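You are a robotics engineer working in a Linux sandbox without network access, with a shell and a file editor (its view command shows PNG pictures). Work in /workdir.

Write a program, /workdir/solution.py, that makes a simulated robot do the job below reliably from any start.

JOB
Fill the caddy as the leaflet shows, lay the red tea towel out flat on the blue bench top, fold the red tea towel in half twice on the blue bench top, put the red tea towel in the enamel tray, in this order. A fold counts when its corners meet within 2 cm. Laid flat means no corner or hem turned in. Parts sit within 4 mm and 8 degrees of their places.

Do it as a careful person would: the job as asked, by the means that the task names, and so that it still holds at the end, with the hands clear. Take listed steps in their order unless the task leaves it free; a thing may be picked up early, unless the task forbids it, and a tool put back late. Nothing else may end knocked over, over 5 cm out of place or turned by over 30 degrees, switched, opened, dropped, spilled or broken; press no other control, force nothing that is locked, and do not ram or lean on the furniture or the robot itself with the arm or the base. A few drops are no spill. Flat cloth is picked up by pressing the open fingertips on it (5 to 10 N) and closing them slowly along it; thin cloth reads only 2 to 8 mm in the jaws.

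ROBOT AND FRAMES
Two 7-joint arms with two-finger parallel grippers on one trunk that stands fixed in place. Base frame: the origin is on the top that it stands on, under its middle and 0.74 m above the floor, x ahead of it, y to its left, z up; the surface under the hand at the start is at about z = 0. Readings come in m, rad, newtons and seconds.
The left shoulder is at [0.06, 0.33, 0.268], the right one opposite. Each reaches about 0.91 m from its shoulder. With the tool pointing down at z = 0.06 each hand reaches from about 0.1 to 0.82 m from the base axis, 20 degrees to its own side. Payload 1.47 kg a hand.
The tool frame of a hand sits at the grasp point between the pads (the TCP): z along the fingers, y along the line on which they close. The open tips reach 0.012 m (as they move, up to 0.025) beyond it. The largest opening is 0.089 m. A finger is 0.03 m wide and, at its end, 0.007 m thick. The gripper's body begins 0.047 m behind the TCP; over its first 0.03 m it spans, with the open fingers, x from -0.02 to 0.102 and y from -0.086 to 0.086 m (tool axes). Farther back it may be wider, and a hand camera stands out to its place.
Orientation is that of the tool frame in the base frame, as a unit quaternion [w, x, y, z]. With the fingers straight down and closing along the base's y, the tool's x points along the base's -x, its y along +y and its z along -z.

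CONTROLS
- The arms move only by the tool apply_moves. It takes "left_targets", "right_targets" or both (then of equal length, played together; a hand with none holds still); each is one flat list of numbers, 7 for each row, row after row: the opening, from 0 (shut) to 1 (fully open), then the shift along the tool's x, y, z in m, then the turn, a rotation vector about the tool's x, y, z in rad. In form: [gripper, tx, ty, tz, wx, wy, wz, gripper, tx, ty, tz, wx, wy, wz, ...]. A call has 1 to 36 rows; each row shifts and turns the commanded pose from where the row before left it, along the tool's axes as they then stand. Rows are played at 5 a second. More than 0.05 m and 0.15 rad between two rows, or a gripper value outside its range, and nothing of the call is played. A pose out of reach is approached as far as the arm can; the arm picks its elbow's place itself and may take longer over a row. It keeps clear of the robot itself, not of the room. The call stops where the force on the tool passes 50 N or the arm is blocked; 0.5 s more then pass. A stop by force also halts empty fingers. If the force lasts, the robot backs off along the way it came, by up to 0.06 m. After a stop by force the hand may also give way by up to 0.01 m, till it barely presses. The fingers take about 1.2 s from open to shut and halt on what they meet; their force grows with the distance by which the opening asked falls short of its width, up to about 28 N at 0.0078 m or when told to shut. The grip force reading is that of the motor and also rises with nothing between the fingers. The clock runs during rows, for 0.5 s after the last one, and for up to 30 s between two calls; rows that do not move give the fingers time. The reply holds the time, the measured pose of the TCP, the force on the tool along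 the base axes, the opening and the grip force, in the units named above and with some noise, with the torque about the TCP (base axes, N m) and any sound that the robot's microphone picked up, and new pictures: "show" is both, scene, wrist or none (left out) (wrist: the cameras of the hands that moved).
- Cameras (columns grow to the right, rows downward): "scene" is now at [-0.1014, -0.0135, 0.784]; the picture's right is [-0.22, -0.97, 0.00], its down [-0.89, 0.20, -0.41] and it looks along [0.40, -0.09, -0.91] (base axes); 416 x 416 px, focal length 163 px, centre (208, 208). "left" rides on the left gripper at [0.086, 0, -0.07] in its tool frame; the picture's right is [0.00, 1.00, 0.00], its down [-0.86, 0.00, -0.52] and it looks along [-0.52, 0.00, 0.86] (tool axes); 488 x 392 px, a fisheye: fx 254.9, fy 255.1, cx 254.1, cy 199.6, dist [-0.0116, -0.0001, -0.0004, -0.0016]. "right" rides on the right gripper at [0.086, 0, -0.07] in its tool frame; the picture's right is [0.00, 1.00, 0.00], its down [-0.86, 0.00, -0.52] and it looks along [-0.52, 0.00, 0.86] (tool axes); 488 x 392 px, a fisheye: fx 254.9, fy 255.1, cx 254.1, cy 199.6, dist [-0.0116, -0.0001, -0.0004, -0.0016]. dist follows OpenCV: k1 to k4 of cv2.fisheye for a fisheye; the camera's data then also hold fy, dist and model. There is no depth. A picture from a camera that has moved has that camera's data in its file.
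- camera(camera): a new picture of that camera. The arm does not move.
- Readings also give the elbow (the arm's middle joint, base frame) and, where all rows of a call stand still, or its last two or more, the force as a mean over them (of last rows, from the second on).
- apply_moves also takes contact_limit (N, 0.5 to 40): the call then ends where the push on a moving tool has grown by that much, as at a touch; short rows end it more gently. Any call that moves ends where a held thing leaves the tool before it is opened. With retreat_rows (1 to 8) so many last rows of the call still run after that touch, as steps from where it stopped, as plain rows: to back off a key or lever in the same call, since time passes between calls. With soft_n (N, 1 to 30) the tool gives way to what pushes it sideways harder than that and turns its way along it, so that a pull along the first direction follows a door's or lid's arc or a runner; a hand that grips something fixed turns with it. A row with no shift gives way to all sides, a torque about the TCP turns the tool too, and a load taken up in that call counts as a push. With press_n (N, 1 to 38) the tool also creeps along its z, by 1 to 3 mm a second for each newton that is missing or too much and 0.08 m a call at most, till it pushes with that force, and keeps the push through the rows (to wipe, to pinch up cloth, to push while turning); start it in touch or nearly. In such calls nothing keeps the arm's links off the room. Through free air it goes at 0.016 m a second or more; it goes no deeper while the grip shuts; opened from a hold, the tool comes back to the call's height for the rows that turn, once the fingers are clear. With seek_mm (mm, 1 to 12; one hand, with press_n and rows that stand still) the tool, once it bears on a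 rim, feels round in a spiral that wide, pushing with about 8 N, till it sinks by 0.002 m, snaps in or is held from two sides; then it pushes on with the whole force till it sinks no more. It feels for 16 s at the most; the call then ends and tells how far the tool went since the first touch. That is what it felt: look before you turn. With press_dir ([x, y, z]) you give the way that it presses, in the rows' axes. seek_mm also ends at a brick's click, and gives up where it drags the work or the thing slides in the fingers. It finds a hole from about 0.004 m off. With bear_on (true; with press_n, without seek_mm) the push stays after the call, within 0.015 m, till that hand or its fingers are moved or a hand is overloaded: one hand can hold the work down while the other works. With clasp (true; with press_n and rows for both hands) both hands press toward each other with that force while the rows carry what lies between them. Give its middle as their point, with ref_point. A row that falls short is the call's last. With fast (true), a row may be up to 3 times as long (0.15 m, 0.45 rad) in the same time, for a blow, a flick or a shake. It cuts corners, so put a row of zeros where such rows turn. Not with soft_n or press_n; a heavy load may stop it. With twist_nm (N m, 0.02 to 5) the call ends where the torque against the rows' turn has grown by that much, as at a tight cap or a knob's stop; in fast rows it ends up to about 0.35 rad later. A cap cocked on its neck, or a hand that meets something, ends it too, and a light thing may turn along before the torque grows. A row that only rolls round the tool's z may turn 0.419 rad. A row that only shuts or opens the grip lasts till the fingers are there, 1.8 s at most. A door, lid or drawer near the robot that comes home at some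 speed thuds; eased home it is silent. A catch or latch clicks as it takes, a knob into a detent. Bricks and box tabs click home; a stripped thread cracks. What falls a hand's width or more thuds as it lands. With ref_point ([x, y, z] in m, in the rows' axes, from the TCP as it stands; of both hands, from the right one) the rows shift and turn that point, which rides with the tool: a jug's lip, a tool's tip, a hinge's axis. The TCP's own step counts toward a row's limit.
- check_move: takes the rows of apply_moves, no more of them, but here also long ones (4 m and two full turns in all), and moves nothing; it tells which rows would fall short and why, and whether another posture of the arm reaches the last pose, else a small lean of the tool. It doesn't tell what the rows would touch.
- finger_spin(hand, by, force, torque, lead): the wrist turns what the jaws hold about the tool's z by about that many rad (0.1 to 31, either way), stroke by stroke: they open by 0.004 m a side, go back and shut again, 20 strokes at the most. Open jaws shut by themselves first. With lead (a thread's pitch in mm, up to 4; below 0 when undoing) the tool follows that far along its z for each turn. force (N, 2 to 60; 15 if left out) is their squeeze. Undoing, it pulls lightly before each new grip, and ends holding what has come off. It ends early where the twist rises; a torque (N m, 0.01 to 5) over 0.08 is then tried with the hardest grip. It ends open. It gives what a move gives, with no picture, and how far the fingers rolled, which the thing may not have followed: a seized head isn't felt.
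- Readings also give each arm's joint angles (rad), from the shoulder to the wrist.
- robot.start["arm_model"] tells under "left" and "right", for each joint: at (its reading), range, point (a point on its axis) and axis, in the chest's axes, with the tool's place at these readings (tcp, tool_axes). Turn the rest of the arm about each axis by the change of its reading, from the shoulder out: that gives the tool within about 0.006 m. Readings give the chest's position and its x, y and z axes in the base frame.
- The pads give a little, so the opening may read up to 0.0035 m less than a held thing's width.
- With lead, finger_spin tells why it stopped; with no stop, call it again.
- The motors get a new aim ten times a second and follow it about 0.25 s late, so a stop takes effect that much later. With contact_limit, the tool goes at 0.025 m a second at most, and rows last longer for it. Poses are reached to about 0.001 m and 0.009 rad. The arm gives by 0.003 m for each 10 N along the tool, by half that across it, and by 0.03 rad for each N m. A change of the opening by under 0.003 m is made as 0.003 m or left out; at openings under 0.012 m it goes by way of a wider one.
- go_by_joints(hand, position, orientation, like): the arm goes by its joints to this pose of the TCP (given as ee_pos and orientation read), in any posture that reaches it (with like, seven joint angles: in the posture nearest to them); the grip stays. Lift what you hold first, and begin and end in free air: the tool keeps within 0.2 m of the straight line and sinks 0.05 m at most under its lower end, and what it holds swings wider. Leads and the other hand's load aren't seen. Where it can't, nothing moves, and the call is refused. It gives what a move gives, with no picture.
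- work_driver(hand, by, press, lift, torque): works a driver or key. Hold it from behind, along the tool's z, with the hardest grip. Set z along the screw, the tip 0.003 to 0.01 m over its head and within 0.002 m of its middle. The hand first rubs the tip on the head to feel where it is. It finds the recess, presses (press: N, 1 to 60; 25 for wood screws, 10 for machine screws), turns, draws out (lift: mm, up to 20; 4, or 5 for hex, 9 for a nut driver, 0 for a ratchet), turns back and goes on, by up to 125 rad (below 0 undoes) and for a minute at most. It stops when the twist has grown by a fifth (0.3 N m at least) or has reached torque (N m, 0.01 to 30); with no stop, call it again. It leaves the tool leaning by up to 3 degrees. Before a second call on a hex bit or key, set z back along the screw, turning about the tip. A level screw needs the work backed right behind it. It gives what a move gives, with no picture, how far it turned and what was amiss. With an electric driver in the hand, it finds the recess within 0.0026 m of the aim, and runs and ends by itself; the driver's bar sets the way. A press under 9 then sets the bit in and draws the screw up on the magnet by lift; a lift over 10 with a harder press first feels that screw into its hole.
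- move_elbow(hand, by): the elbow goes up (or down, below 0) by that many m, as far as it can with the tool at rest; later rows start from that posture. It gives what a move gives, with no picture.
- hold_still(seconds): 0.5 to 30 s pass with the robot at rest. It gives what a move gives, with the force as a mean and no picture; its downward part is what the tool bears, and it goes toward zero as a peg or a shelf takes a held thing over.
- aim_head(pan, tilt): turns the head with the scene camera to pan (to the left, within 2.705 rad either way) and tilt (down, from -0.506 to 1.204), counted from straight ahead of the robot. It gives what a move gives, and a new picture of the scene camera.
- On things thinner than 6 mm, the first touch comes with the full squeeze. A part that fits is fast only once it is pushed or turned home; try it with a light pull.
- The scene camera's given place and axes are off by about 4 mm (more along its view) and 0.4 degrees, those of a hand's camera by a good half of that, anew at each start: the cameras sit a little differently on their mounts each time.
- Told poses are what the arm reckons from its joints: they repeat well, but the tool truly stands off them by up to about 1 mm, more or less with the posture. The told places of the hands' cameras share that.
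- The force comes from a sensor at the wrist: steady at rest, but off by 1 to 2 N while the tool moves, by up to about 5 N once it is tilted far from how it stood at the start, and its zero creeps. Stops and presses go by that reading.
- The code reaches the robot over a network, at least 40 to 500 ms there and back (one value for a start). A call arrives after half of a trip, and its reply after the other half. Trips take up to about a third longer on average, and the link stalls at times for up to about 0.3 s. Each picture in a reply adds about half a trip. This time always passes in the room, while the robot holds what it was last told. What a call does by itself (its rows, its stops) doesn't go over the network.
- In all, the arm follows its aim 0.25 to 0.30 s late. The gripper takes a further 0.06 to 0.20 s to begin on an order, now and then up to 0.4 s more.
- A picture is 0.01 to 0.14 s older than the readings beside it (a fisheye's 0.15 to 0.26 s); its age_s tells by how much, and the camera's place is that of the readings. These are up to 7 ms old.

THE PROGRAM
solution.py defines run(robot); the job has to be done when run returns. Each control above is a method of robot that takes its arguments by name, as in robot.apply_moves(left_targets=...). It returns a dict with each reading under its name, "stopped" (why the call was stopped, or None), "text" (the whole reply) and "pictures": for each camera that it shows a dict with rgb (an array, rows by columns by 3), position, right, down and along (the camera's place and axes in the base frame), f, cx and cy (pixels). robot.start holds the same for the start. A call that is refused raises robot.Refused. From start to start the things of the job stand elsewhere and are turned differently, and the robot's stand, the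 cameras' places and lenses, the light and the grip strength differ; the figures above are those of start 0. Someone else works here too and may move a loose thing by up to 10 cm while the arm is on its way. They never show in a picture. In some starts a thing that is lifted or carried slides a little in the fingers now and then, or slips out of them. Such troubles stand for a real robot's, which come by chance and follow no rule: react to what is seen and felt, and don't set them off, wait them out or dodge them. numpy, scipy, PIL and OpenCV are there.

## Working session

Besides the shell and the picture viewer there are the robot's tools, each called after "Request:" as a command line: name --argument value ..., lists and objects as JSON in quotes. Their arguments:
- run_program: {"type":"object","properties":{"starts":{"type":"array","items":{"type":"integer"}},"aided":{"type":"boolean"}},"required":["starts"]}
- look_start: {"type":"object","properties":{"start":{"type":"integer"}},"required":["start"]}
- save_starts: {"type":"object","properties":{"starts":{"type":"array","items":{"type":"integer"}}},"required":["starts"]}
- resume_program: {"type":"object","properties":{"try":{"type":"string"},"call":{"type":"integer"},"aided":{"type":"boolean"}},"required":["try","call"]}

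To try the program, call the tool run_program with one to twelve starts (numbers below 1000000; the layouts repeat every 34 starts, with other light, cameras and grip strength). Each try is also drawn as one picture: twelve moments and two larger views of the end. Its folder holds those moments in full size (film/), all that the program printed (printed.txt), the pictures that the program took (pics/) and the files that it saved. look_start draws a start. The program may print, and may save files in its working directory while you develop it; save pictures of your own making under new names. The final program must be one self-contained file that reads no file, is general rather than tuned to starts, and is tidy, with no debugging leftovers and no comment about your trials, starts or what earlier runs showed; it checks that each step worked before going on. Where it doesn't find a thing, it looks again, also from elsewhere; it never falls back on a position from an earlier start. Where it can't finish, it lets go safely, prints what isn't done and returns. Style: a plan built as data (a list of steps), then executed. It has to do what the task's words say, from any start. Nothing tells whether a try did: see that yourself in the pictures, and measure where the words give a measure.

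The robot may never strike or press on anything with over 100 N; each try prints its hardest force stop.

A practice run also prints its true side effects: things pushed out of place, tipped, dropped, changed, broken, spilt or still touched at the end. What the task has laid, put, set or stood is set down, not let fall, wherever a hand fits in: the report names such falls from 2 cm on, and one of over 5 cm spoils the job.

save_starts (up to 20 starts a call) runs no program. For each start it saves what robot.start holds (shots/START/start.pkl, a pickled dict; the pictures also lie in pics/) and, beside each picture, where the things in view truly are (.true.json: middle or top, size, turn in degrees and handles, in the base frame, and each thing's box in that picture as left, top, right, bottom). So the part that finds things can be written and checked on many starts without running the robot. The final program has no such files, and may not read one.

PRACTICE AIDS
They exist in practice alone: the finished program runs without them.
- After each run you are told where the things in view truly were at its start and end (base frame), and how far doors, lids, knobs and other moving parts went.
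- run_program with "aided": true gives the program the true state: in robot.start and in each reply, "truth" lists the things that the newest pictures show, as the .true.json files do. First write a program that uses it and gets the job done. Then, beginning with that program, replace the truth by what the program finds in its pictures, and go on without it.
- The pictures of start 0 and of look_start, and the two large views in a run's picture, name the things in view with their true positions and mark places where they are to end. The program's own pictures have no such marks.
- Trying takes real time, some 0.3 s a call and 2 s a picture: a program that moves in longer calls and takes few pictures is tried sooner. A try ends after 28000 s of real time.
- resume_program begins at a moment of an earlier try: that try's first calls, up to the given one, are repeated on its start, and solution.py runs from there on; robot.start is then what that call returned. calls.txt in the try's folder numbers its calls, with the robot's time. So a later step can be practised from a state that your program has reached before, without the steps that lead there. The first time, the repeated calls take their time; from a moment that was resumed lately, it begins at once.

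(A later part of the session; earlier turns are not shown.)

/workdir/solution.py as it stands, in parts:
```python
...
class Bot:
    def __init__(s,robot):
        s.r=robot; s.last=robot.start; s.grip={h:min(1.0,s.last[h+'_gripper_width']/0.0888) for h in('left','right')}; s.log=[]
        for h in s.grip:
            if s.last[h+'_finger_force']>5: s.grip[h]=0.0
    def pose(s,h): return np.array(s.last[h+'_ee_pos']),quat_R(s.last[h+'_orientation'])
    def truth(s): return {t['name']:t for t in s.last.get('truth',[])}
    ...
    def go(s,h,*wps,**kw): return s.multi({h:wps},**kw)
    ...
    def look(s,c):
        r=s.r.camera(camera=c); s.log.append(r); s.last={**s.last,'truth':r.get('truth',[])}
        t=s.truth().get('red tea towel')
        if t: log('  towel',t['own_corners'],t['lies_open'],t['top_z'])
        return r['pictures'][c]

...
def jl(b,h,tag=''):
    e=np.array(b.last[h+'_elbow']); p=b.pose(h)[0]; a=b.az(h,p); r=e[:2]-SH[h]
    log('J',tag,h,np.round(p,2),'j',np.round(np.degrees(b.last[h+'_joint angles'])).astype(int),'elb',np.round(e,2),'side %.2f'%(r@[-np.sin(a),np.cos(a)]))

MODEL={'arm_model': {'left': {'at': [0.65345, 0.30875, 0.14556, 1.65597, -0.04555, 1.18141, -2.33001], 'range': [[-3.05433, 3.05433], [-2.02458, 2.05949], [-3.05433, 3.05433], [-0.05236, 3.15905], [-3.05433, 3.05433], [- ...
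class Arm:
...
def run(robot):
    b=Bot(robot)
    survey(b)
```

View /workdir/dev/v.png

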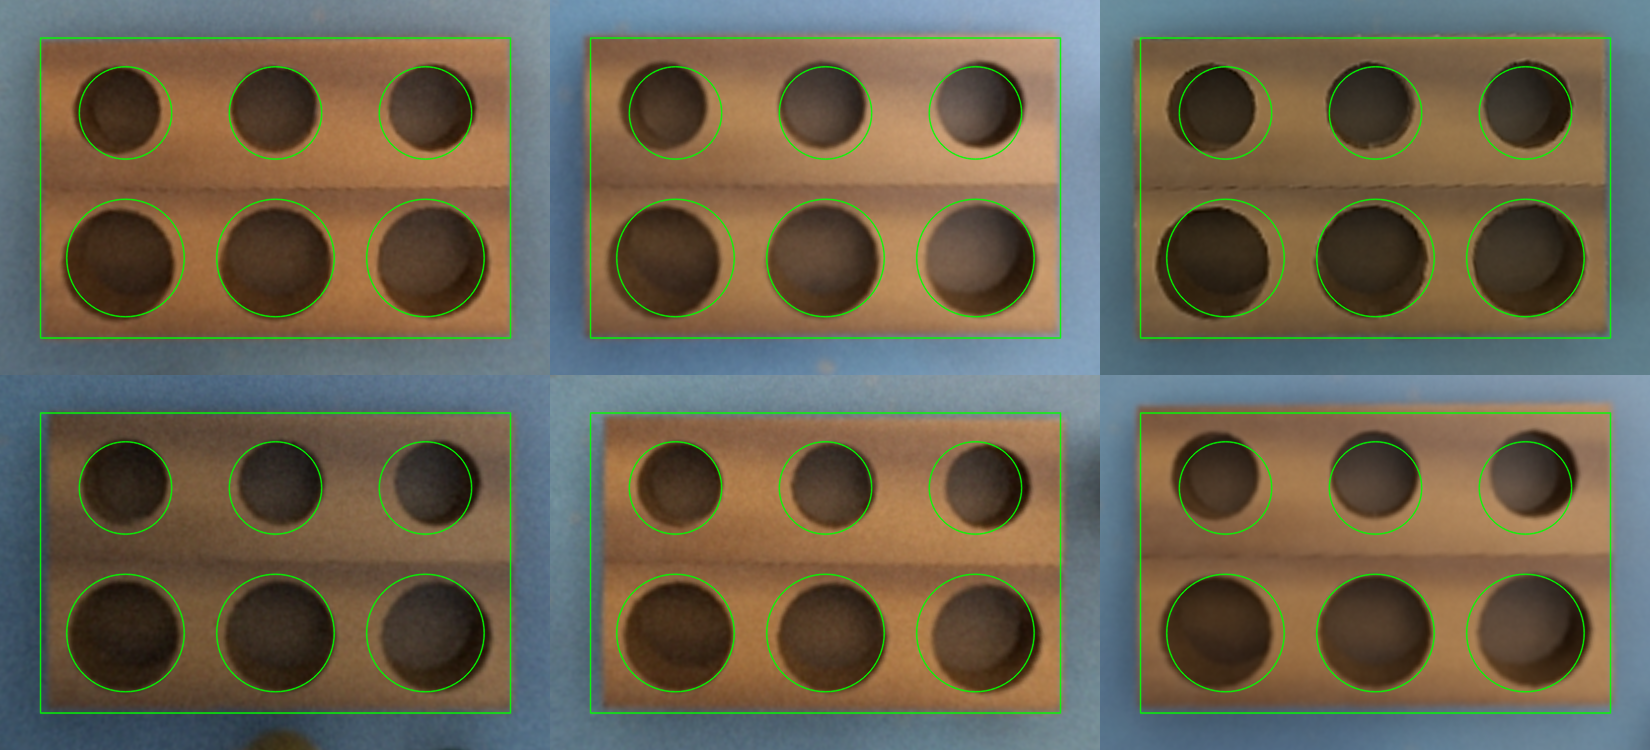

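```bash
mkdir -p /workdir/dev/src; cd /workdir/dev/src; cat > 10_core.py <<'EOF'
"""Fill the sauce caddy, lay the tea towel flat, fold it twice and put it in the enamel tray.

Lengths are in metres and angles in radians, in the robot's base frame.
"""
from collections import namedtuple

import cv2
import numpy as np
from scipy.optimize import least_squares
from scipy.spatial.transform import Rotation

rad = np.radians
LEFT, RIGHT = HANDS = ("left", "right")
OPEN = 0.089            # widest opening of the jaws
ELBOW_BACK = -0.075     # the elbows stay ahead of this x, clear of what stands behind the robot


class Failed(Exception):
    """A step cannot go on as planned."""


# ---------------------------------------------------------------- geometry

def vec(*values):
    return np.hstack(values).astype(float)


def length(v):
    return float(np.linalg.norm(v))


def unit(v):
    return np.asarray(v, float) / length(v)


def heading(v):
    return float(np.arctan2(v[1], v[0]))


def ray(angle):
    return vec(np.cos(angle), np.sin(angle))


def turned(points, angle):
    c, s = np.cos(angle), np.sin(angle)
    return np.asarray(points, float) @ np.array([[c, s], [-s, c]])


def across(v):
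    """The direction a quarter turn to the left of v."""
    return vec(-v[1], v[0])


def wrap(angle):
    return (angle + np.pi) % (2 * np.pi) - np.pi


def spin(rotvec):
    return Rotation.from_rotvec(rotvec).as_matrix()


def rotvec_of(matrix):
    return Rotation.from_matrix(matrix).as_rotvec()


def at_height(points, z):
    points = np.asarray(points, float)
    return np.concatenate([points, np.broadcast_to(z, points.shape[:-1])[..., None]], -1)


def down(yaw, lean=0.0, toward=None):
    """Tool axes with the fingers down and the camera toward yaw; the hand's top leans toward a direction."""
    c, s = np.cos(yaw), np.sin(yaw)
    toward = ray(yaw) if toward is None else toward
    return spin(lean * vec(across(toward), 0)) @ np.array([[c, s, 0], [s, -c, 0], [0, 0, -1.0]])


def yaw_of(axes):
    return heading(axes[:2, 0] - across(-axes[:2, 1]) * -1)


def tip_reach(width):
    """How far the fingertips stand beyond the TCP at this opening."""
    return 0.026 - 0.013 * (width / OPEN) ** 2.5


Pose = namedtuple("Pose", "point axes width", defaults=[None])


# ---------------------------------------------------------------- the robot

class Arm:
    """Kinematic model of one arm, to choose postures and to foresee where the links will go."""

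    def __init__(self, start, hand):
        model, chest = start["arm_model"][hand], np.array(start["chest position"])
        self.zero, self.limits = np.array(model["at"]), np.array(model["range"])
        self.axes = np.array([unit(axis) for axis in model["axis"]])
        self.points = np.array(model["point"]) + chest
        self.tool = Pose(np.array(model["tcp"]) + chest, np.array(model["tool_axes"]).T)
        self.base = self.points[0, :2]
        self.sign = 1 if hand == RIGHT else -1

    def links(self, joints):
        """The tool's pose, and a point and the axis of each joint."""
        turns = spin(self.axes * (joints - self.zero)[:, None])
        frame, shift, points, axes = np.eye(3), np.zeros(3), [], []
        for point, axis, turn in zip(self.points, self.axes, turns):
            points.append(frame @ point + shift)
            axes.append(frame @ axis)
            shift, frame = shift + frame @ (point - turn @ point), frame @ turn
        return Pose(frame @ self.tool.point + shift, frame @ self.tool.axes), np.array(points), np.array(axes)

    def solve(self, joints, pose, swing=None):
        """Joints for a pose, by least motion from the given ones; swing puts the elbow that far to the left."""
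        side = vec(across(unit(pose.point[:2] - self.base)), 0)
        for _ in range(60):
            tool, points, axes = self.links(joints)
            error = vec(pose.point - tool.point, rotvec_of(pose.axes @ tool.axes.T))
            jacobian = np.vstack([np.cross(axes, tool.point - points).T, axes.T])
            if swing is not None:
                error = vec(error, np.clip(swing - (points[3] - points[1]) @ side, -0.02, 0.02))
                jacobian = np.vstack([jacobian, vec(np.cross(axes[:3], points[3] - points[:3]) @ side, 0, 0, 0, 0)])
            if np.abs(error).max() < 5e-4:
                return joints
            step = jacobian.T @ np.linalg.solve(jacobian @ jacobian.T + 1e-4 * np.eye(len(error)), error)
            joints = joints + step * min(1, 0.25 / np.abs(step).max())
        return None

    def posture(self, pose, swing=0.0):
        """Joints for a pose with the elbow up, swung outward where it would stand too far back."""
        bearing = heading(pose.point[:2] - self.base)
        joints = vec(self.sign * bearing, 0.1, 0, 2.0, 0, 1.1, -self.sign * wrap(yaw_of(pose.axes) - bearing))
        for extra in np.arange(0, 0.25, 0.04):
            joints = self.solve(joints, pose, swing - self.sign * extra)
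            if joints is None or self.links(joints)[1][3, 0] > ELBOW_BACK + 0.025:
                break
        if joints is None or (np.abs(joints - self.limits.mean(1)) > np.ptp(self.limits, axis=1) / 2 - 0.05).any():
            return None
        return joints

    def balls(self, joints):
        """Centres and radii of balls that fill the arm and its hand."""
        tool, points, _ = self.links(joints)
        hand = tool.point + np.array([[0, 0, -0.27], [0, 0, -0.12], [0, -0.04, -0.07], [0, 0.04, -0.07],
                                      [0.03, 0, -0.12], [0.082, 0, -0.08]]) @ tool.axes.T
        rods = [(points[1], points[3], 0.055), (points[3], points[5], 0.05), (points[5], points[6], 0.05),
                (*hand[0:2], 0.05), (*hand[2:4], 0.035), (*hand[4:6], 0.028)]
        return (np.vstack([np.linspace(a, b, 9) for a, b, _ in rods]), np.repeat([r for _, _, r in rods], 9))


class Rig:
    """The robot's controls, in terms of poses in the base frame."""

    def __init__(self, robot):
        self.robot, self.reply = robot, robot.start
        self.arms = {hand: Arm(robot.start, hand) for hand in HANDS}
        self.width = {hand: 0.0 if self.read(hand, "finger_force") > 5 else min(OPEN, self.read(hand, "gripper_width"))
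                      for hand in HANDS}
        self.mount = {hand: np.zeros(6) for hand in HANDS}

    def read(self, hand, what):
        return self.reply[f"{hand}_{what}"]

    def pose(self, hand):
        w, x, y, z = self.read(hand, "orientation")
        return Pose(np.array(self.read(hand, "ee_pos")), Rotation.from_quat([x, y, z, w]).as_matrix(), self.width[hand])

    def look(self, hand):
        return View(self.robot.camera(camera=hand)["pictures"][hand], self.mount[hand])

    def foresee(self, paths):
        """Refuse paths on which an elbow would go too far back or the arms would meet."""
        joints = {hand: np.array(self.read(hand, "joint angles")) for hand in HANDS}
        count = len(next(iter(paths.values())))
        room_now = None
        for index in [*range(0, count - 1, 2), count - 1]:
            for hand in paths:
                joints[hand] = self.arms[hand].solve(joints[hand], paths[hand][index])
                if joints[hand] is None:
                    raise Failed(f"a pose is out of the {hand} arm's reach")
            (a, ra), (b, rb) = (self.arms[hand].balls(joints[hand]) for hand in HANDS)
            room = (min(self.arms[hand].links(joints[hand])[1][3, 0] for hand in paths) - ELBOW_BACK,
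                    (np.linalg.norm(a[:, None] - b, axis=2) - ra[:, None] - rb).min())
            room_now = room_now or room
            if any(later < min(0, now - 0.003) for later, now in zip(room, room_now)):
                raise Failed("the arms have no room for a move")

    def play(self, paths, **options):
        """Play one row between each two poses of each hand's path; gives the reason for a stop, or None."""
        self.foresee(paths)
        rows = {hand: [vec(b.width / OPEN, a.axes.T @ (b.point - a.point), rotvec_of(a.axes.T @ b.axes))
                       for a, b in zip(path, path[1:])] for hand, path in paths.items()}
        for first in range(0, len(next(iter(rows.values()))), 36):
            targets = {f"{hand}_targets": vec(*rows[hand][first:first + 36]).tolist() for hand in rows}
            self.reply = self.robot.apply_moves(**targets, **options)
            if self.reply["stopped"]:
                return self.reply["stopped"]
            if "out of reach" in self.reply["text"] or "meet the other arm" in self.reply["text"]:
                raise Failed("a pose is out of reach")
            self.width.update({hand: paths[hand][:first + 37][-1].width for hand in paths})
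        return None

    def move(self, goals, step=0.04, turn=0.14, rest=0, **options):
        """Take each hand through its poses in straight lines, after resting for some rows."""
        paths = {hand: [self.pose(hand)] * (1 + rest) for hand in goals}
        for poses in zip(*goals.values()):
            legs = [(paths[hand], paths[hand][-1], pose, rotvec_of(pose.axes @ paths[hand][-1].axes.T))
                    for hand, pose in zip(goals, poses)]
            count = max(1, *(int(np.ceil(max(length(b.point - a.point) / step, length(w) / turn)))
                             for _, a, b, w in legs))
            for path, a, b, w in legs:
                width = a.width if b.width is None else b.width
                path += [Pose(a.point + (b.point - a.point) * t, spin(w * t) @ a.axes, width)
                         for t in np.arange(1, count + 1) / count]
        return self.play(paths, **options)

    def shift(self, hands, offset, width=None, **options):
        poses = {hand: self.pose(hand) for hand in hands}
        return self.move({hand: [Pose(p.point + offset, p.axes, width)] for hand, p in poses.items()}, **options)

    def swing(self, hand, goal, **options):
        """Go straight to a pose, turning the hand the way round that its wrist allows."""
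        start, base = self.pose(hand), self.arms[hand].base
        bearings = [heading(p.point[:2] - base) for p in (start, goal)]
        yaws = [yaw_of(p.axes) for p in (start, goal)]
        turn = wrap(yaws[1] - bearings[1]) - wrap(yaws[0] - bearings[0]) + wrap(bearings[1] - bearings[0])
        half = Pose((start.point + goal.point) / 2, spin([0, 0, turn / 2]) @ start.axes, goal.width)
        return self.move({hand: [half, goal] if abs(turn) > 2 else [goal]}, **options)

    def travel(self, hand, goal, swing=0.0):
        """Take an empty hand through free air to a pose, with the arm in a known posture."""
        floor = max(0.12, min(goal.point[2], 0.2))
        if self.pose(hand).point[2] < floor - 0.01:
            self.shift([hand], vec(0, 0, floor - self.pose(hand).point[2]))
        joints = self.arms[hand].posture(goal, swing)
        if joints is None:
            raise Failed(f"a pose is out of the {hand} arm's reach")
        x, y, z, w = Rotation.from_matrix(goal.axes).as_quat()
        try:
            self.reply = self.robot.go_by_joints(hand=hand, position=goal.point.tolist(),
                                                 orientation=[w, x, y, z], like=joints.tolist())
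        except self.robot.Refused:
            self.swing(hand, Pose(goal.point, goal.axes))
EOF
python3 - <<'EOF'
s=open('/workdir/dev/src/10_core.py').read()
s=s.replace("    return heading(axes[:2, 0] - across(-axes[:2, 1]) * -1)\n","    return heading(axes[:2, 0] + across(axes[:2, 1]))\n")
open('/workdir/dev/src/10_core.py','w').write(s)
EOF
cat > 20_view.py <<'EOF'


# ---------------------------------------------------------------- pictures

class View:
    """One picture of a hand's camera. mount corrects the camera's told place: a shift and a turn in its own axes."""

    def __init__(self, picture, mount):
        self.picture = picture
        self.rgb = picture["rgb"].astype(np.float32)
        self.remount(mount)

    def remount(self, mount):
        told = np.array([self.picture[key] for key in ("right", "down", "along")]).T
        self.eye, self.axes = np.array(self.picture["position"]) + told @ mount[:3], told @ spin(mount[3:])

    def project(self, points):
        x, y, z = np.moveaxis((points - self.eye) @ self.axes, -1, 0)
        radius = np.hypot(x, y) + 1e-9
        angle = np.arctan2(radius, z)
        scale = angle * np.polyval([*self.picture["dist"][::-1], 1], np.minimum(angle, 1.6) ** 2) / radius
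        return np.stack([self.picture["cx"] + self.picture["f"] * x * scale,
                         self.picture["cy"] + self.picture["fy"] * y * scale], -1)
EOF
cat > 30_caddy.py <<'EOF'


# ---------------------------------------------------------------- the caddy

Kind = namedtuple("Kind", "profile grip_z")
BOTTLE = Kind(profile=((0.021, 0.0), (0.021, 0.09), (0.016, 0.11), (0.005, 0.13)), grip_z=0.087)
POT = Kind(profile=((0.016, 0.0), (0.016, 0.07)), grip_z=0.06)
Part = namedtuple("Part", "name kind hole")
PITCH, ROW = 0.0627, 0.03
LEAFLET = [Part("relish bottle", BOTTLE, (-ROW, PITCH)), Part("mustard bottle", BOTTLE, (-ROW, 0)),
           Part("tomato sauce bottle", BOTTLE, (-ROW, -PITCH)), Part("herb pot", POT, (ROW, PITCH)),
           Part("pepper pot", POT, (ROW, 0)), Part("salt pot", POT, (ROW, -PITCH))]


def hand_points(width):
    """Points on the outside of a hand, in its tool frame."""
    half, tip = width / 2, tip_reach(width)
    finger = [(half, tip), (half + 0.007, tip), (half + 0.009, 0), (half + 0.017, -0.015), (half + 0.028, -0.03),
              (half + 0.042, -0.047), (half + 0.042, -0.075), (half + 0.015, -0.047)]
    points = [(x, side * y, z) for y, z in finger for side in (-1, 1) for x in (-0.016, 0, 0.016)]
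    points += [(x, y, z) for x in (-0.02, 0.04, 0.06, 0.08, 0.102) for y in (-0.03, -0.01, 0.01, 0.03)
               for z in (-0.047, -0.075)]
    points += [(*(0.052 * ray(angle)), -0.08) for angle in np.arange(0, 6.2, 0.39)]
    return np.array(points)


def clearance(pose, standing):
    """Least distance from a hand to upright things, each given as (kind, foot)."""
    points = pose.point + hand_points(pose.width) @ pose.axes.T
    least = 1.0
    for kind, foot in standing:
        out, up = np.linalg.norm(points[:, :2] - foot[:2], axis=1), points[:, 2] - foot[2]
        for radius, top in kind.profile[1:]:
            least = min(least, np.hypot(np.maximum(out - radius, 0), np.maximum(up - top, 0)).min())
    return least


def choose_grasp(rig, part, foot, standing):
    arm, best = rig.arms[RIGHT], None
    out = foot[:2] - arm.base
    width = 2 * part.kind.profile[0][0] + 0.02
    lean = np.clip((0.215 - length(out)) / 0.24, 0, 0.45)
    options = []
    for yaw in (heading(out) + rad(np.arange(-30, 31, 15)) if lean else rad(np.arange(-120, 91, 15))):
        pose = Pose(vec(foot[:2], foot[2] + part.kind.grip_z), down(yaw, lean), width)
        liked = rad(-80 if part.kind is BOTTLE else -10)
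        options.append((min(clearance(pose, standing), 0.018) - 0.002 * abs(yaw - liked), pose, lean))
    for _, pose, lean in sorted(options, key=lambda o: -o[0]):
        if arm.posture(pose) is not None and arm.posture(pose._replace(point=vec(foot[:2], 0.2))) is not None:
            return pose, lean
    raise Failed("no grasp")


def aided_fill(rig):
    T = TRUTH
    rig.shift([RIGHT], vec(0, 0, 0.38 - rig.pose(RIGHT).point[2]), step=0.05)
    for p, y in (((0.33, -0.72, 0.33), -90), ((0.42, -0.63, 0.34), 0), ((0.33, -0.56, 0.33), 90)):
        rig.travel(RIGHT, Pose(vec(p), down(rad(y))))
        rig.look(RIGHT)
    foot = lambda p: vec(T[p.name]["centre"][:2], T[p.name]["foot_top_z"][0])
    for part in LEAFLET:
        log("PART", part.name)
        for tries in range(4):
            f = foot(part)
            grasp, lean = choose_grasp(rig, part, f, [(p.kind, foot(p)) for p in LEAFLET if p is not part])
            log("grasp yaw %.0f lean %.0f" % (np.degrees(yaw_of(grasp.axes)), np.degrees(lean)))
            rig.travel(RIGHT, Pose(vec(f[:2], 0.2), grasp.axes))
            rig.look(RIGHT)
            if length(foot(part) - f) > 0.004:
                log("MOVED at hover", f, foot(part)); continue
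            rig.move({RIGHT: [grasp._replace(point=grasp.point + vec(0, 0, 0.06 if part.kind is BOTTLE else 0.04))]})
            rig.look(RIGHT)
            if length(foot(part) - f) > 0.004:
                log("MOVED at low", f, foot(part)); continue
            break
        rig.move({RIGHT: [grasp]}, step=0.02)
        rig.move({RIGHT: [grasp._replace(width=0.0)]})
        def held(tag):
            rig.look(RIGHT); t = T[part.name]; p = rig.pose(RIGHT)
            log("HELD", tag, np.round(1000 * p.axes.T @ (np.array(t["centre"]) - p.point), 1), t["tilt"], rig.read(RIGHT, "gripper_width"), rig.read(RIGHT, "finger_force"), rig.read(RIGHT, "ft_force"))
            return rig.read(RIGHT, "gripper_width") > 0.02
        held("grip")
        z = part.kind.grip_z + 0.148
        s = rig.shift([RIGHT], vec(0, 0, z - grasp.point[2]))
        if not held("up"): log("LOST", T[part.name]); return
        for tries in range(3):
            k = T["sauce caddy"]; a = rad(k["yaw"] - 90)
            hole = np.array(k["centre"][:2]) + turned(part.hole, a)
            axes = down(a - (rad(90) if part.kind is BOTTLE else 0), lean)
            s = rig.swing(RIGHT, Pose(vec(hole, z), axes), step=0.03)
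            if not held("over"): log("LOST", T[part.name]); return
            if length(np.array(T["sauce caddy"]["centre"]) - k["centre"]) < 0.003 and not s: break
            log("MOVED caddy", k, T["sauce caddy"])
        off = np.array(T[part.name]["centre"][:2]) - rig.pose(RIGHT).point[:2]
        off = off if length(off) > 0.002 else 0 * off
        rig.move({RIGHT: [Pose(vec(hole - off, part.kind.grip_z + 0.052), axes)]}, step=0.03)
        if not held("rim"): log("LOST", T[part.name]); return
        s = rig.move({RIGHT: [Pose(vec(hole - off, part.kind.grip_z - 0.002), axes)]}, step=0.01, contact_limit=5)
        log("SEAT", s, "z-grip %.4f" % (rig.pose(RIGHT).point[2] - part.kind.grip_z), rig.read(RIGHT, "ft_force"))
        rig.shift([RIGHT], 0, width=2 * part.kind.profile[0][0] + 0.012, rest=0)
        rig.shift([RIGHT], vec(0, 0, 0.2 - rig.pose(RIGHT).point[2]))
        rig.look(RIGHT)
        log("END", np.round(1000 * (np.array(T[part.name]["centre"][:2]) - hole), 1), T[part.name]["tilt"], T[part.name]["foot_top_z"], T["sauce caddy"]["centre"], T["sauce caddy"]["yaw"])
EOF
cat > 99_debug.py <<'EOF'


# ======== development only
import pickle, traceback, time
np.set_printoptions(precision=4, suppress=True, linewidth=200)
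LOG = open('log.txt', 'w', buffering=1)
def log(*a): print(*a, file=LOG)
TRUTH = {}
SHOTS = []
class Spy:
    def __init__(s, robot):
        s.r = robot; s.start = robot.start; s.Refused = robot.Refused; s.n = 0; s.last = robot.start
        TRUTH.update({t['name']: t for t in robot.start.get('truth', [])})
    def __getattr__(s, name):
        def call(**kw):
            try: r = getattr(s.r, name)(**kw)
            except s.Refused as e:
                log('  >> REFUSED', name, e); raise
            s.n += 1
            TRUTH.update({t['name']: t for t in r.get('truth', [])})
            if name == 'camera':
                SHOTS.append(dict(n=s.n, cam=kw['camera'], truth=dict(TRUTH), seen=[t['name'] for t in r.get('truth', [])], tag=TAG[0],
                                  state={k: v for k, v in s.last.items() if k.startswith(('left_', 'right_'))}))
                log('  #%d pic %d %s' % (s.n, len(SHOTS) - 1, kw['camera']))
                pickle.dump(SHOTS, open('shots.pkl', 'wb'))
            else:
                s.last = r
                for l in r['text'].split('\n'):
                    if not l.startswith(('left_', 'right_', 'clock', 'chest', 'head', 'left joints', 'right joints', 'hardest', 'stops so')): log('  >>', l)
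                for h in HANDS:
                    if kw.get('hand') == h or h + '_targets' in kw:
                        log('  #%d' % s.n, name[:5], h[0], r[h + '_ee_pos'], 'F', r[h + '_ft_force'], 'w', r[h + '_gripper_width'], r[h + '_finger_force'], 't', r['clock'], 'elb', np.round(r[h + '_elbow'], 2))
            return r
        return call
TAG = ['']
EOF
cd /workdir; cat > dev/build.sh <<'EOF'
#!/bin/bash
# build.sh 'line'...  : dev build with a custom run(); no arguments: the final program
cd /workdir
if [ $# -eq 0 ]; then cat dev/src/[1-8]*.py dev/src/90*.py > solution.py; else
cat dev/src/[1-9]*.py > solution.py
{ echo; echo 'def run(robot):'; echo '    robot=Spy(robot)'; echo '    try:'; for l in "$@"; do echo "        $l"; done; echo '    except Exception: log("CRASH",traceback.format_exc())'; } >> solution.py
fi; python3 -m py_compile solution.py
EOF
chmod +x dev/build.sh; dev/build.sh 'aided_fill(Rig(robot))'
```

```text
(no output)
```

Request:
run_program --starts '[18]' --aided true

```text
start 18: the program ran to its end; ended at 143 s after 109 calls; force stops 0; side effects: none; picture: runs/058_start18/film.png
truly, at the start (base frame, m): sauce caddy middle [0.491, -0.749, 0.017], turned -89.0 degrees; tomato sauce bottle middle [0.41, -0.609, 0.065], turned -77.0 degrees; mustard bottle middle [0.309, -0.595, 0.065], turned 45.0 degrees; relish bottle middle [0.109, -0.453, 0.065], turned -69.0 degrees; salt pot middle [0.538, -0.544, 0.035], turned 103.0 degrees; pepper pot middle [0.309, -0.837, 0.035], turned -179.0 degrees; herb pot middle [0.38, -0.762, 0.035], turned 118.0 degrees; red tea towel middle [0.398, -0.296, 0.003], its own corners [[0.47, -0.258, 0.002], [0.222, -0.085, 0.004], [0.384, -0.321, 0.002], [0.569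, -0.506, 0.004]], 72% lying open; blue bench top top [0.24, -0.3, 0.0], turned 90.0 degrees; towel tray top [0.395, 0.045, 0.004], turned 90.0 degrees; leaflet middle [0.05, -0.735, 0.133], turned 102.0 degrees; enamel tray middle [0.395, 0.045, 0.015], turned 90.0 degrees
truly, at the end (base frame, m): sauce caddy middle [0.491, -0.749, 0.017], turned -89.0 degrees; tomato sauce bottle middle [0.519, -0.687, 0.073], turned 90.0 degrees; mustard bottle middle [0.521, -0.75, 0.073], turned -149.0 degrees; relish bottle middle [0.523, -0.813, 0.073], turned 101.0 degrees; salt pot middle [0.459, -0.687, 0.043], turned -62.0 degrees; pepper pot middle [0.461, -0.751, 0.043], turned 18.0 degrees; herb pot middle [0.462, -0.812, 0.043], turned -61.0 degrees; red tea towel middle [0.398, -0.296, 0.003], its own corners [[0.47, -0.258, 0.002], [0.222, -0.085, 0.004], [0.384, -0.321, 0.002], [0.569, -0.506, 0.004]], 72% lying open; blue bench top top [0.24, -0.3, 0.0], turned 90.0 degrees; towel tray top [0.395, 0.045, 0.004], turned 90.0 degrees; enamel tray middle [0.395, 0.045, 0.015], turned 90.0 degrees; leaflet middle [0.05, -0.735, 0.133], turned 102.0 degrees
```

```bash
cd /workdir; R=$(ls -dt runs/* | head -1); grep -v '^  #' $R/log.txt | cut -c1-220; tail -1 $R/calls.txt
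```

```text
PART relish bottle
grasp yaw -83 lean 20
HELD grip [ 7.2  0.1 20.4] 0 0.0416 22.1 [-0.5, -0.2, 0.0]
HELD up [ 7.5 -0.3 20.5] 0 0.0411 21.8 [-0.5, -0.3, -1.7]
HELD over [ 7.3 -0.8 21. ] 0 0.0411 21.4 [0.2, 0.2, -1.2]
HELD rim [ 7.4  0.1 20.6] 0 0.0411 22.4 [0.1, 0.3, -1.4]
  >> stopped in row 6 (right hand): the force on the tool changed by as much as was asked; the commanded pose now lies on the row's line, as far along as the tool got
SEAT stopped in row 6 (right hand): the force on the tool changed by as much as was asked; the commanded pose now lies on the row's line, as far along as the tool got z-grip 0.0080 [-0.5, 0.4, -0.1]
END [ 0.9 -1.8] 0 [0.008, 0.138] [0.491, -0.749, 0.017] -89.0
PART mustard bottle
grasp yaw -75 lean 0
HELD grip [-0.7 -0.3 22. ] 0 0.0411 23.4 [-0.4, -0.1, 0.3]
HELD up [-0.4  0.  22.1] 0 0.0411 22.9 [0.5, 0.3, -1.5]
HELD over [-0.8 -0.3 22.1] 0 0.0411 22.4 [0.2, 0.3, -1.6]
HELD rim [-0.9 -0.4 22.4] 0 0.0411 22.5 [0.2, 0.1, -1.3]
  >> stopped in row 6 (right hand): the force on the tool changed by as much as was asked; the commanded pose now lies on the row's line, as far along as the tool got
SEAT stopped in row 6 (right hand): the force on the tool changed by as much as was asked; the commanded pose now lies on the row's line, as far along as the tool got z-grip 0.0081 [0.2, 0.3, 0.0]
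END [ 0.  -1.5] 0 [0.008, 0.138] [0.491, -0.749, 0.017] -89.0
PART tomato sauce bottle
grasp yaw -75 lean 0
HELD grip [-0.5 -0.1 22.6] 0 0.0416 22.8 [-0.2, -0.2, 0.5]
HELD up [ 0.4  0.4 22.4] 0 0.0416 22.5 [0.1, 0.6, -1.9]
HELD over [-0.3  0.2 22.2] 0 0.0416 22.0 [0.2, 0.2, -1.2]
HELD rim [-0.4 -1.  22.2] 0 0.0416 22.2 [0.1, 0.0, -1.2]
  >> stopped in row 6 (right hand): the force on the tool changed by as much as was asked; the commanded pose now lies on the row's line, as far along as the tool got
SEAT stopped in row 6 (right hand): the force on the tool changed by as much as was asked; the commanded pose now lies on the row's line, as far along as the tool got z-grip 0.0079 [0.0, 0.7, 0.1]
END [-0.9 -1.2] 0 [0.008, 0.138] [0.491, -0.749, 0.017] -89.0
PART herb pot
grasp yaw 0 lean 0
HELD grip [ 0.2  0.3 25.5] 0 0.0317 22.6 [0.7, 0.2, 0.6]
HELD up [ 0.3  0.4 24.8] 0 0.0317 22.8 [0.1, 0.0, -0.3]
HELD over [ 1.7 -0.5 28.4] 0 0.0317 23.1 [0.1, 0.2, -0.2]
HELD rim [ 1.4 -0.4 29.7] 0 0.0317 22.9 [0.3, 0.1, -0.5]
  >> stopped in row 6 (right hand): the force on the tool changed by as much as was asked; the commanded pose now lies on the row's line, as far along as the tool got
SEAT stopped in row 6 (right hand): the force on the tool changed by as much as was asked; the commanded pose now lies on the row's line, as far along as the tool got z-grip 0.0129 [0.0, 0.5, 0.5]
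END [-0.1  0.2] 0 [0.008, 0.078] [0.491, -0.749, 0.017] -89.0
PART pepper pot
grasp yaw -15 lean 0
HELD grip [-0. -0. 25.] 0 0.0319 22.5 [-0.2, 0.0, 0.4]
HELD up [ 0.1 -0.2 24.6] 0 0.0319 23.0 [0.2, 0.1, -0.9]
HELD over [ 0.2 -0.6 25.2] 0 0.0319 23.0 [0.1, -0.2, -0.7]
HELD rim [-0.3 -0.2 24.9] 0 0.0319 23.1 [0.4, -0.1, -0.4]
  >> stopped in row 6 (right hand): the force on the tool changed by as much as was asked; the commanded pose now lies on the row's line, as far along as the tool got
SEAT stopped in row 6 (right hand): the force on the tool changed by as much as was asked; the commanded pose now lies on the row's line, as far along as the tool got z-grip 0.0079 [0.0, 0.6, 0.6]
END [-0.  -1.5] 0 [0.008, 0.078] [0.491, -0.749, 0.017] -89.0
PART salt pot
grasp yaw -15 lean 0
HELD grip [-0.3 -0.  25.2] 0 0.0317 22.9 [0.5, -0.1, -0.1]
HELD up [ 0.4 -0.4 25.2] 0 0.0317 22.8 [0.2, -0.1, -0.9]
HELD over [ 0.3 -0.3 24.8] 1 0.0317 22.8 [0.5, 0.0, -0.7]
HELD rim [ 0.4  0.3 25. ] 0 0.0317 23.0 [0.1, 0.5, -1.1]
  >> stopped in row 4 (right hand): the force on the tool changed by as much as was asked; the commanded pose now lies on the row's line, as far along as the tool got
SEAT stopped in row 4 (right hand): the force on the tool changed by as much as was asked; the commanded pose now lies on the row's line, as far along as the tool got z-grip 0.0317 [-0.5, 0.6, -1.2]
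END [-0.9 -0.2] 0 [0.008, 0.078] [0.491, -0.749, 0.017] -89.0
109 142.7 s camera
```

```bash
cd /workdir; python3 - <<'EOF'
s=open('dev/src/30_caddy.py').read()
s=s.replace('''        log("SEAT", s, "z-grip %.4f" % (rig.pose(RIGHT).point[2] - part.kind.grip_z), rig.read(RIGHT, "ft_force"))
''','''        dz = rig.pose(RIGHT).point[2] - part.kind.grip_z
        log("SEAT z-grip %.4f" % dz)
        if dz > 0.022:
            s = rig.move({RIGHT: [rig.pose(RIGHT)]}, rest=3, press_n=10, seek_mm=4)
            log("SEEK z-grip %.4f" % (rig.pose(RIGHT).point[2] - part.kind.grip_z), s)
''')
s=s.replace('''            rig.look(RIGHT); t = T[part.name]; p = rig.pose(RIGHT)''','''            TAG[0] = tag + ' ' + part.name; rig.look(RIGHT); t = T[part.name]; p = rig.pose(RIGHT)''')
s=s.replace('''        held("grip")\n''','')
s=s.replace('''            if not held("rim"): log("LOST", T[part.name]); return\n''','')
s=s.replace('''        if not held("rim"): log("LOST", T[part.name]); return\n''','')
s=s.replace('''        log("PART", part.name)\n''','''        log("PART", part.name); TAG[0] = 'hover ' + part.name\n''')
s=s.replace('''        rig.look(RIGHT)
        log("END"''','''        TAG[0] = 'end ' + part.name; rig.look(RIGHT)
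        log("END"''')
s=s.replace('''    rig.shift([RIGHT], vec(0, 0, 0.38''','''    TAG[0] = 'survey'; rig.shift([RIGHT], vec(0, 0, 0.38''')
s=s.replace('''log("LOST", T[part.name]); return''','''log("LOST", T[part.name]); rig.robot.hold_still(seconds=2); rig.look(RIGHT); log("LOST", T[part.name]); return''')
open('dev/src/30_caddy.py','w').write(s)
EOF
dev/build.sh 'aided_fill(Rig(robot))'
```

```text
(no output)
```

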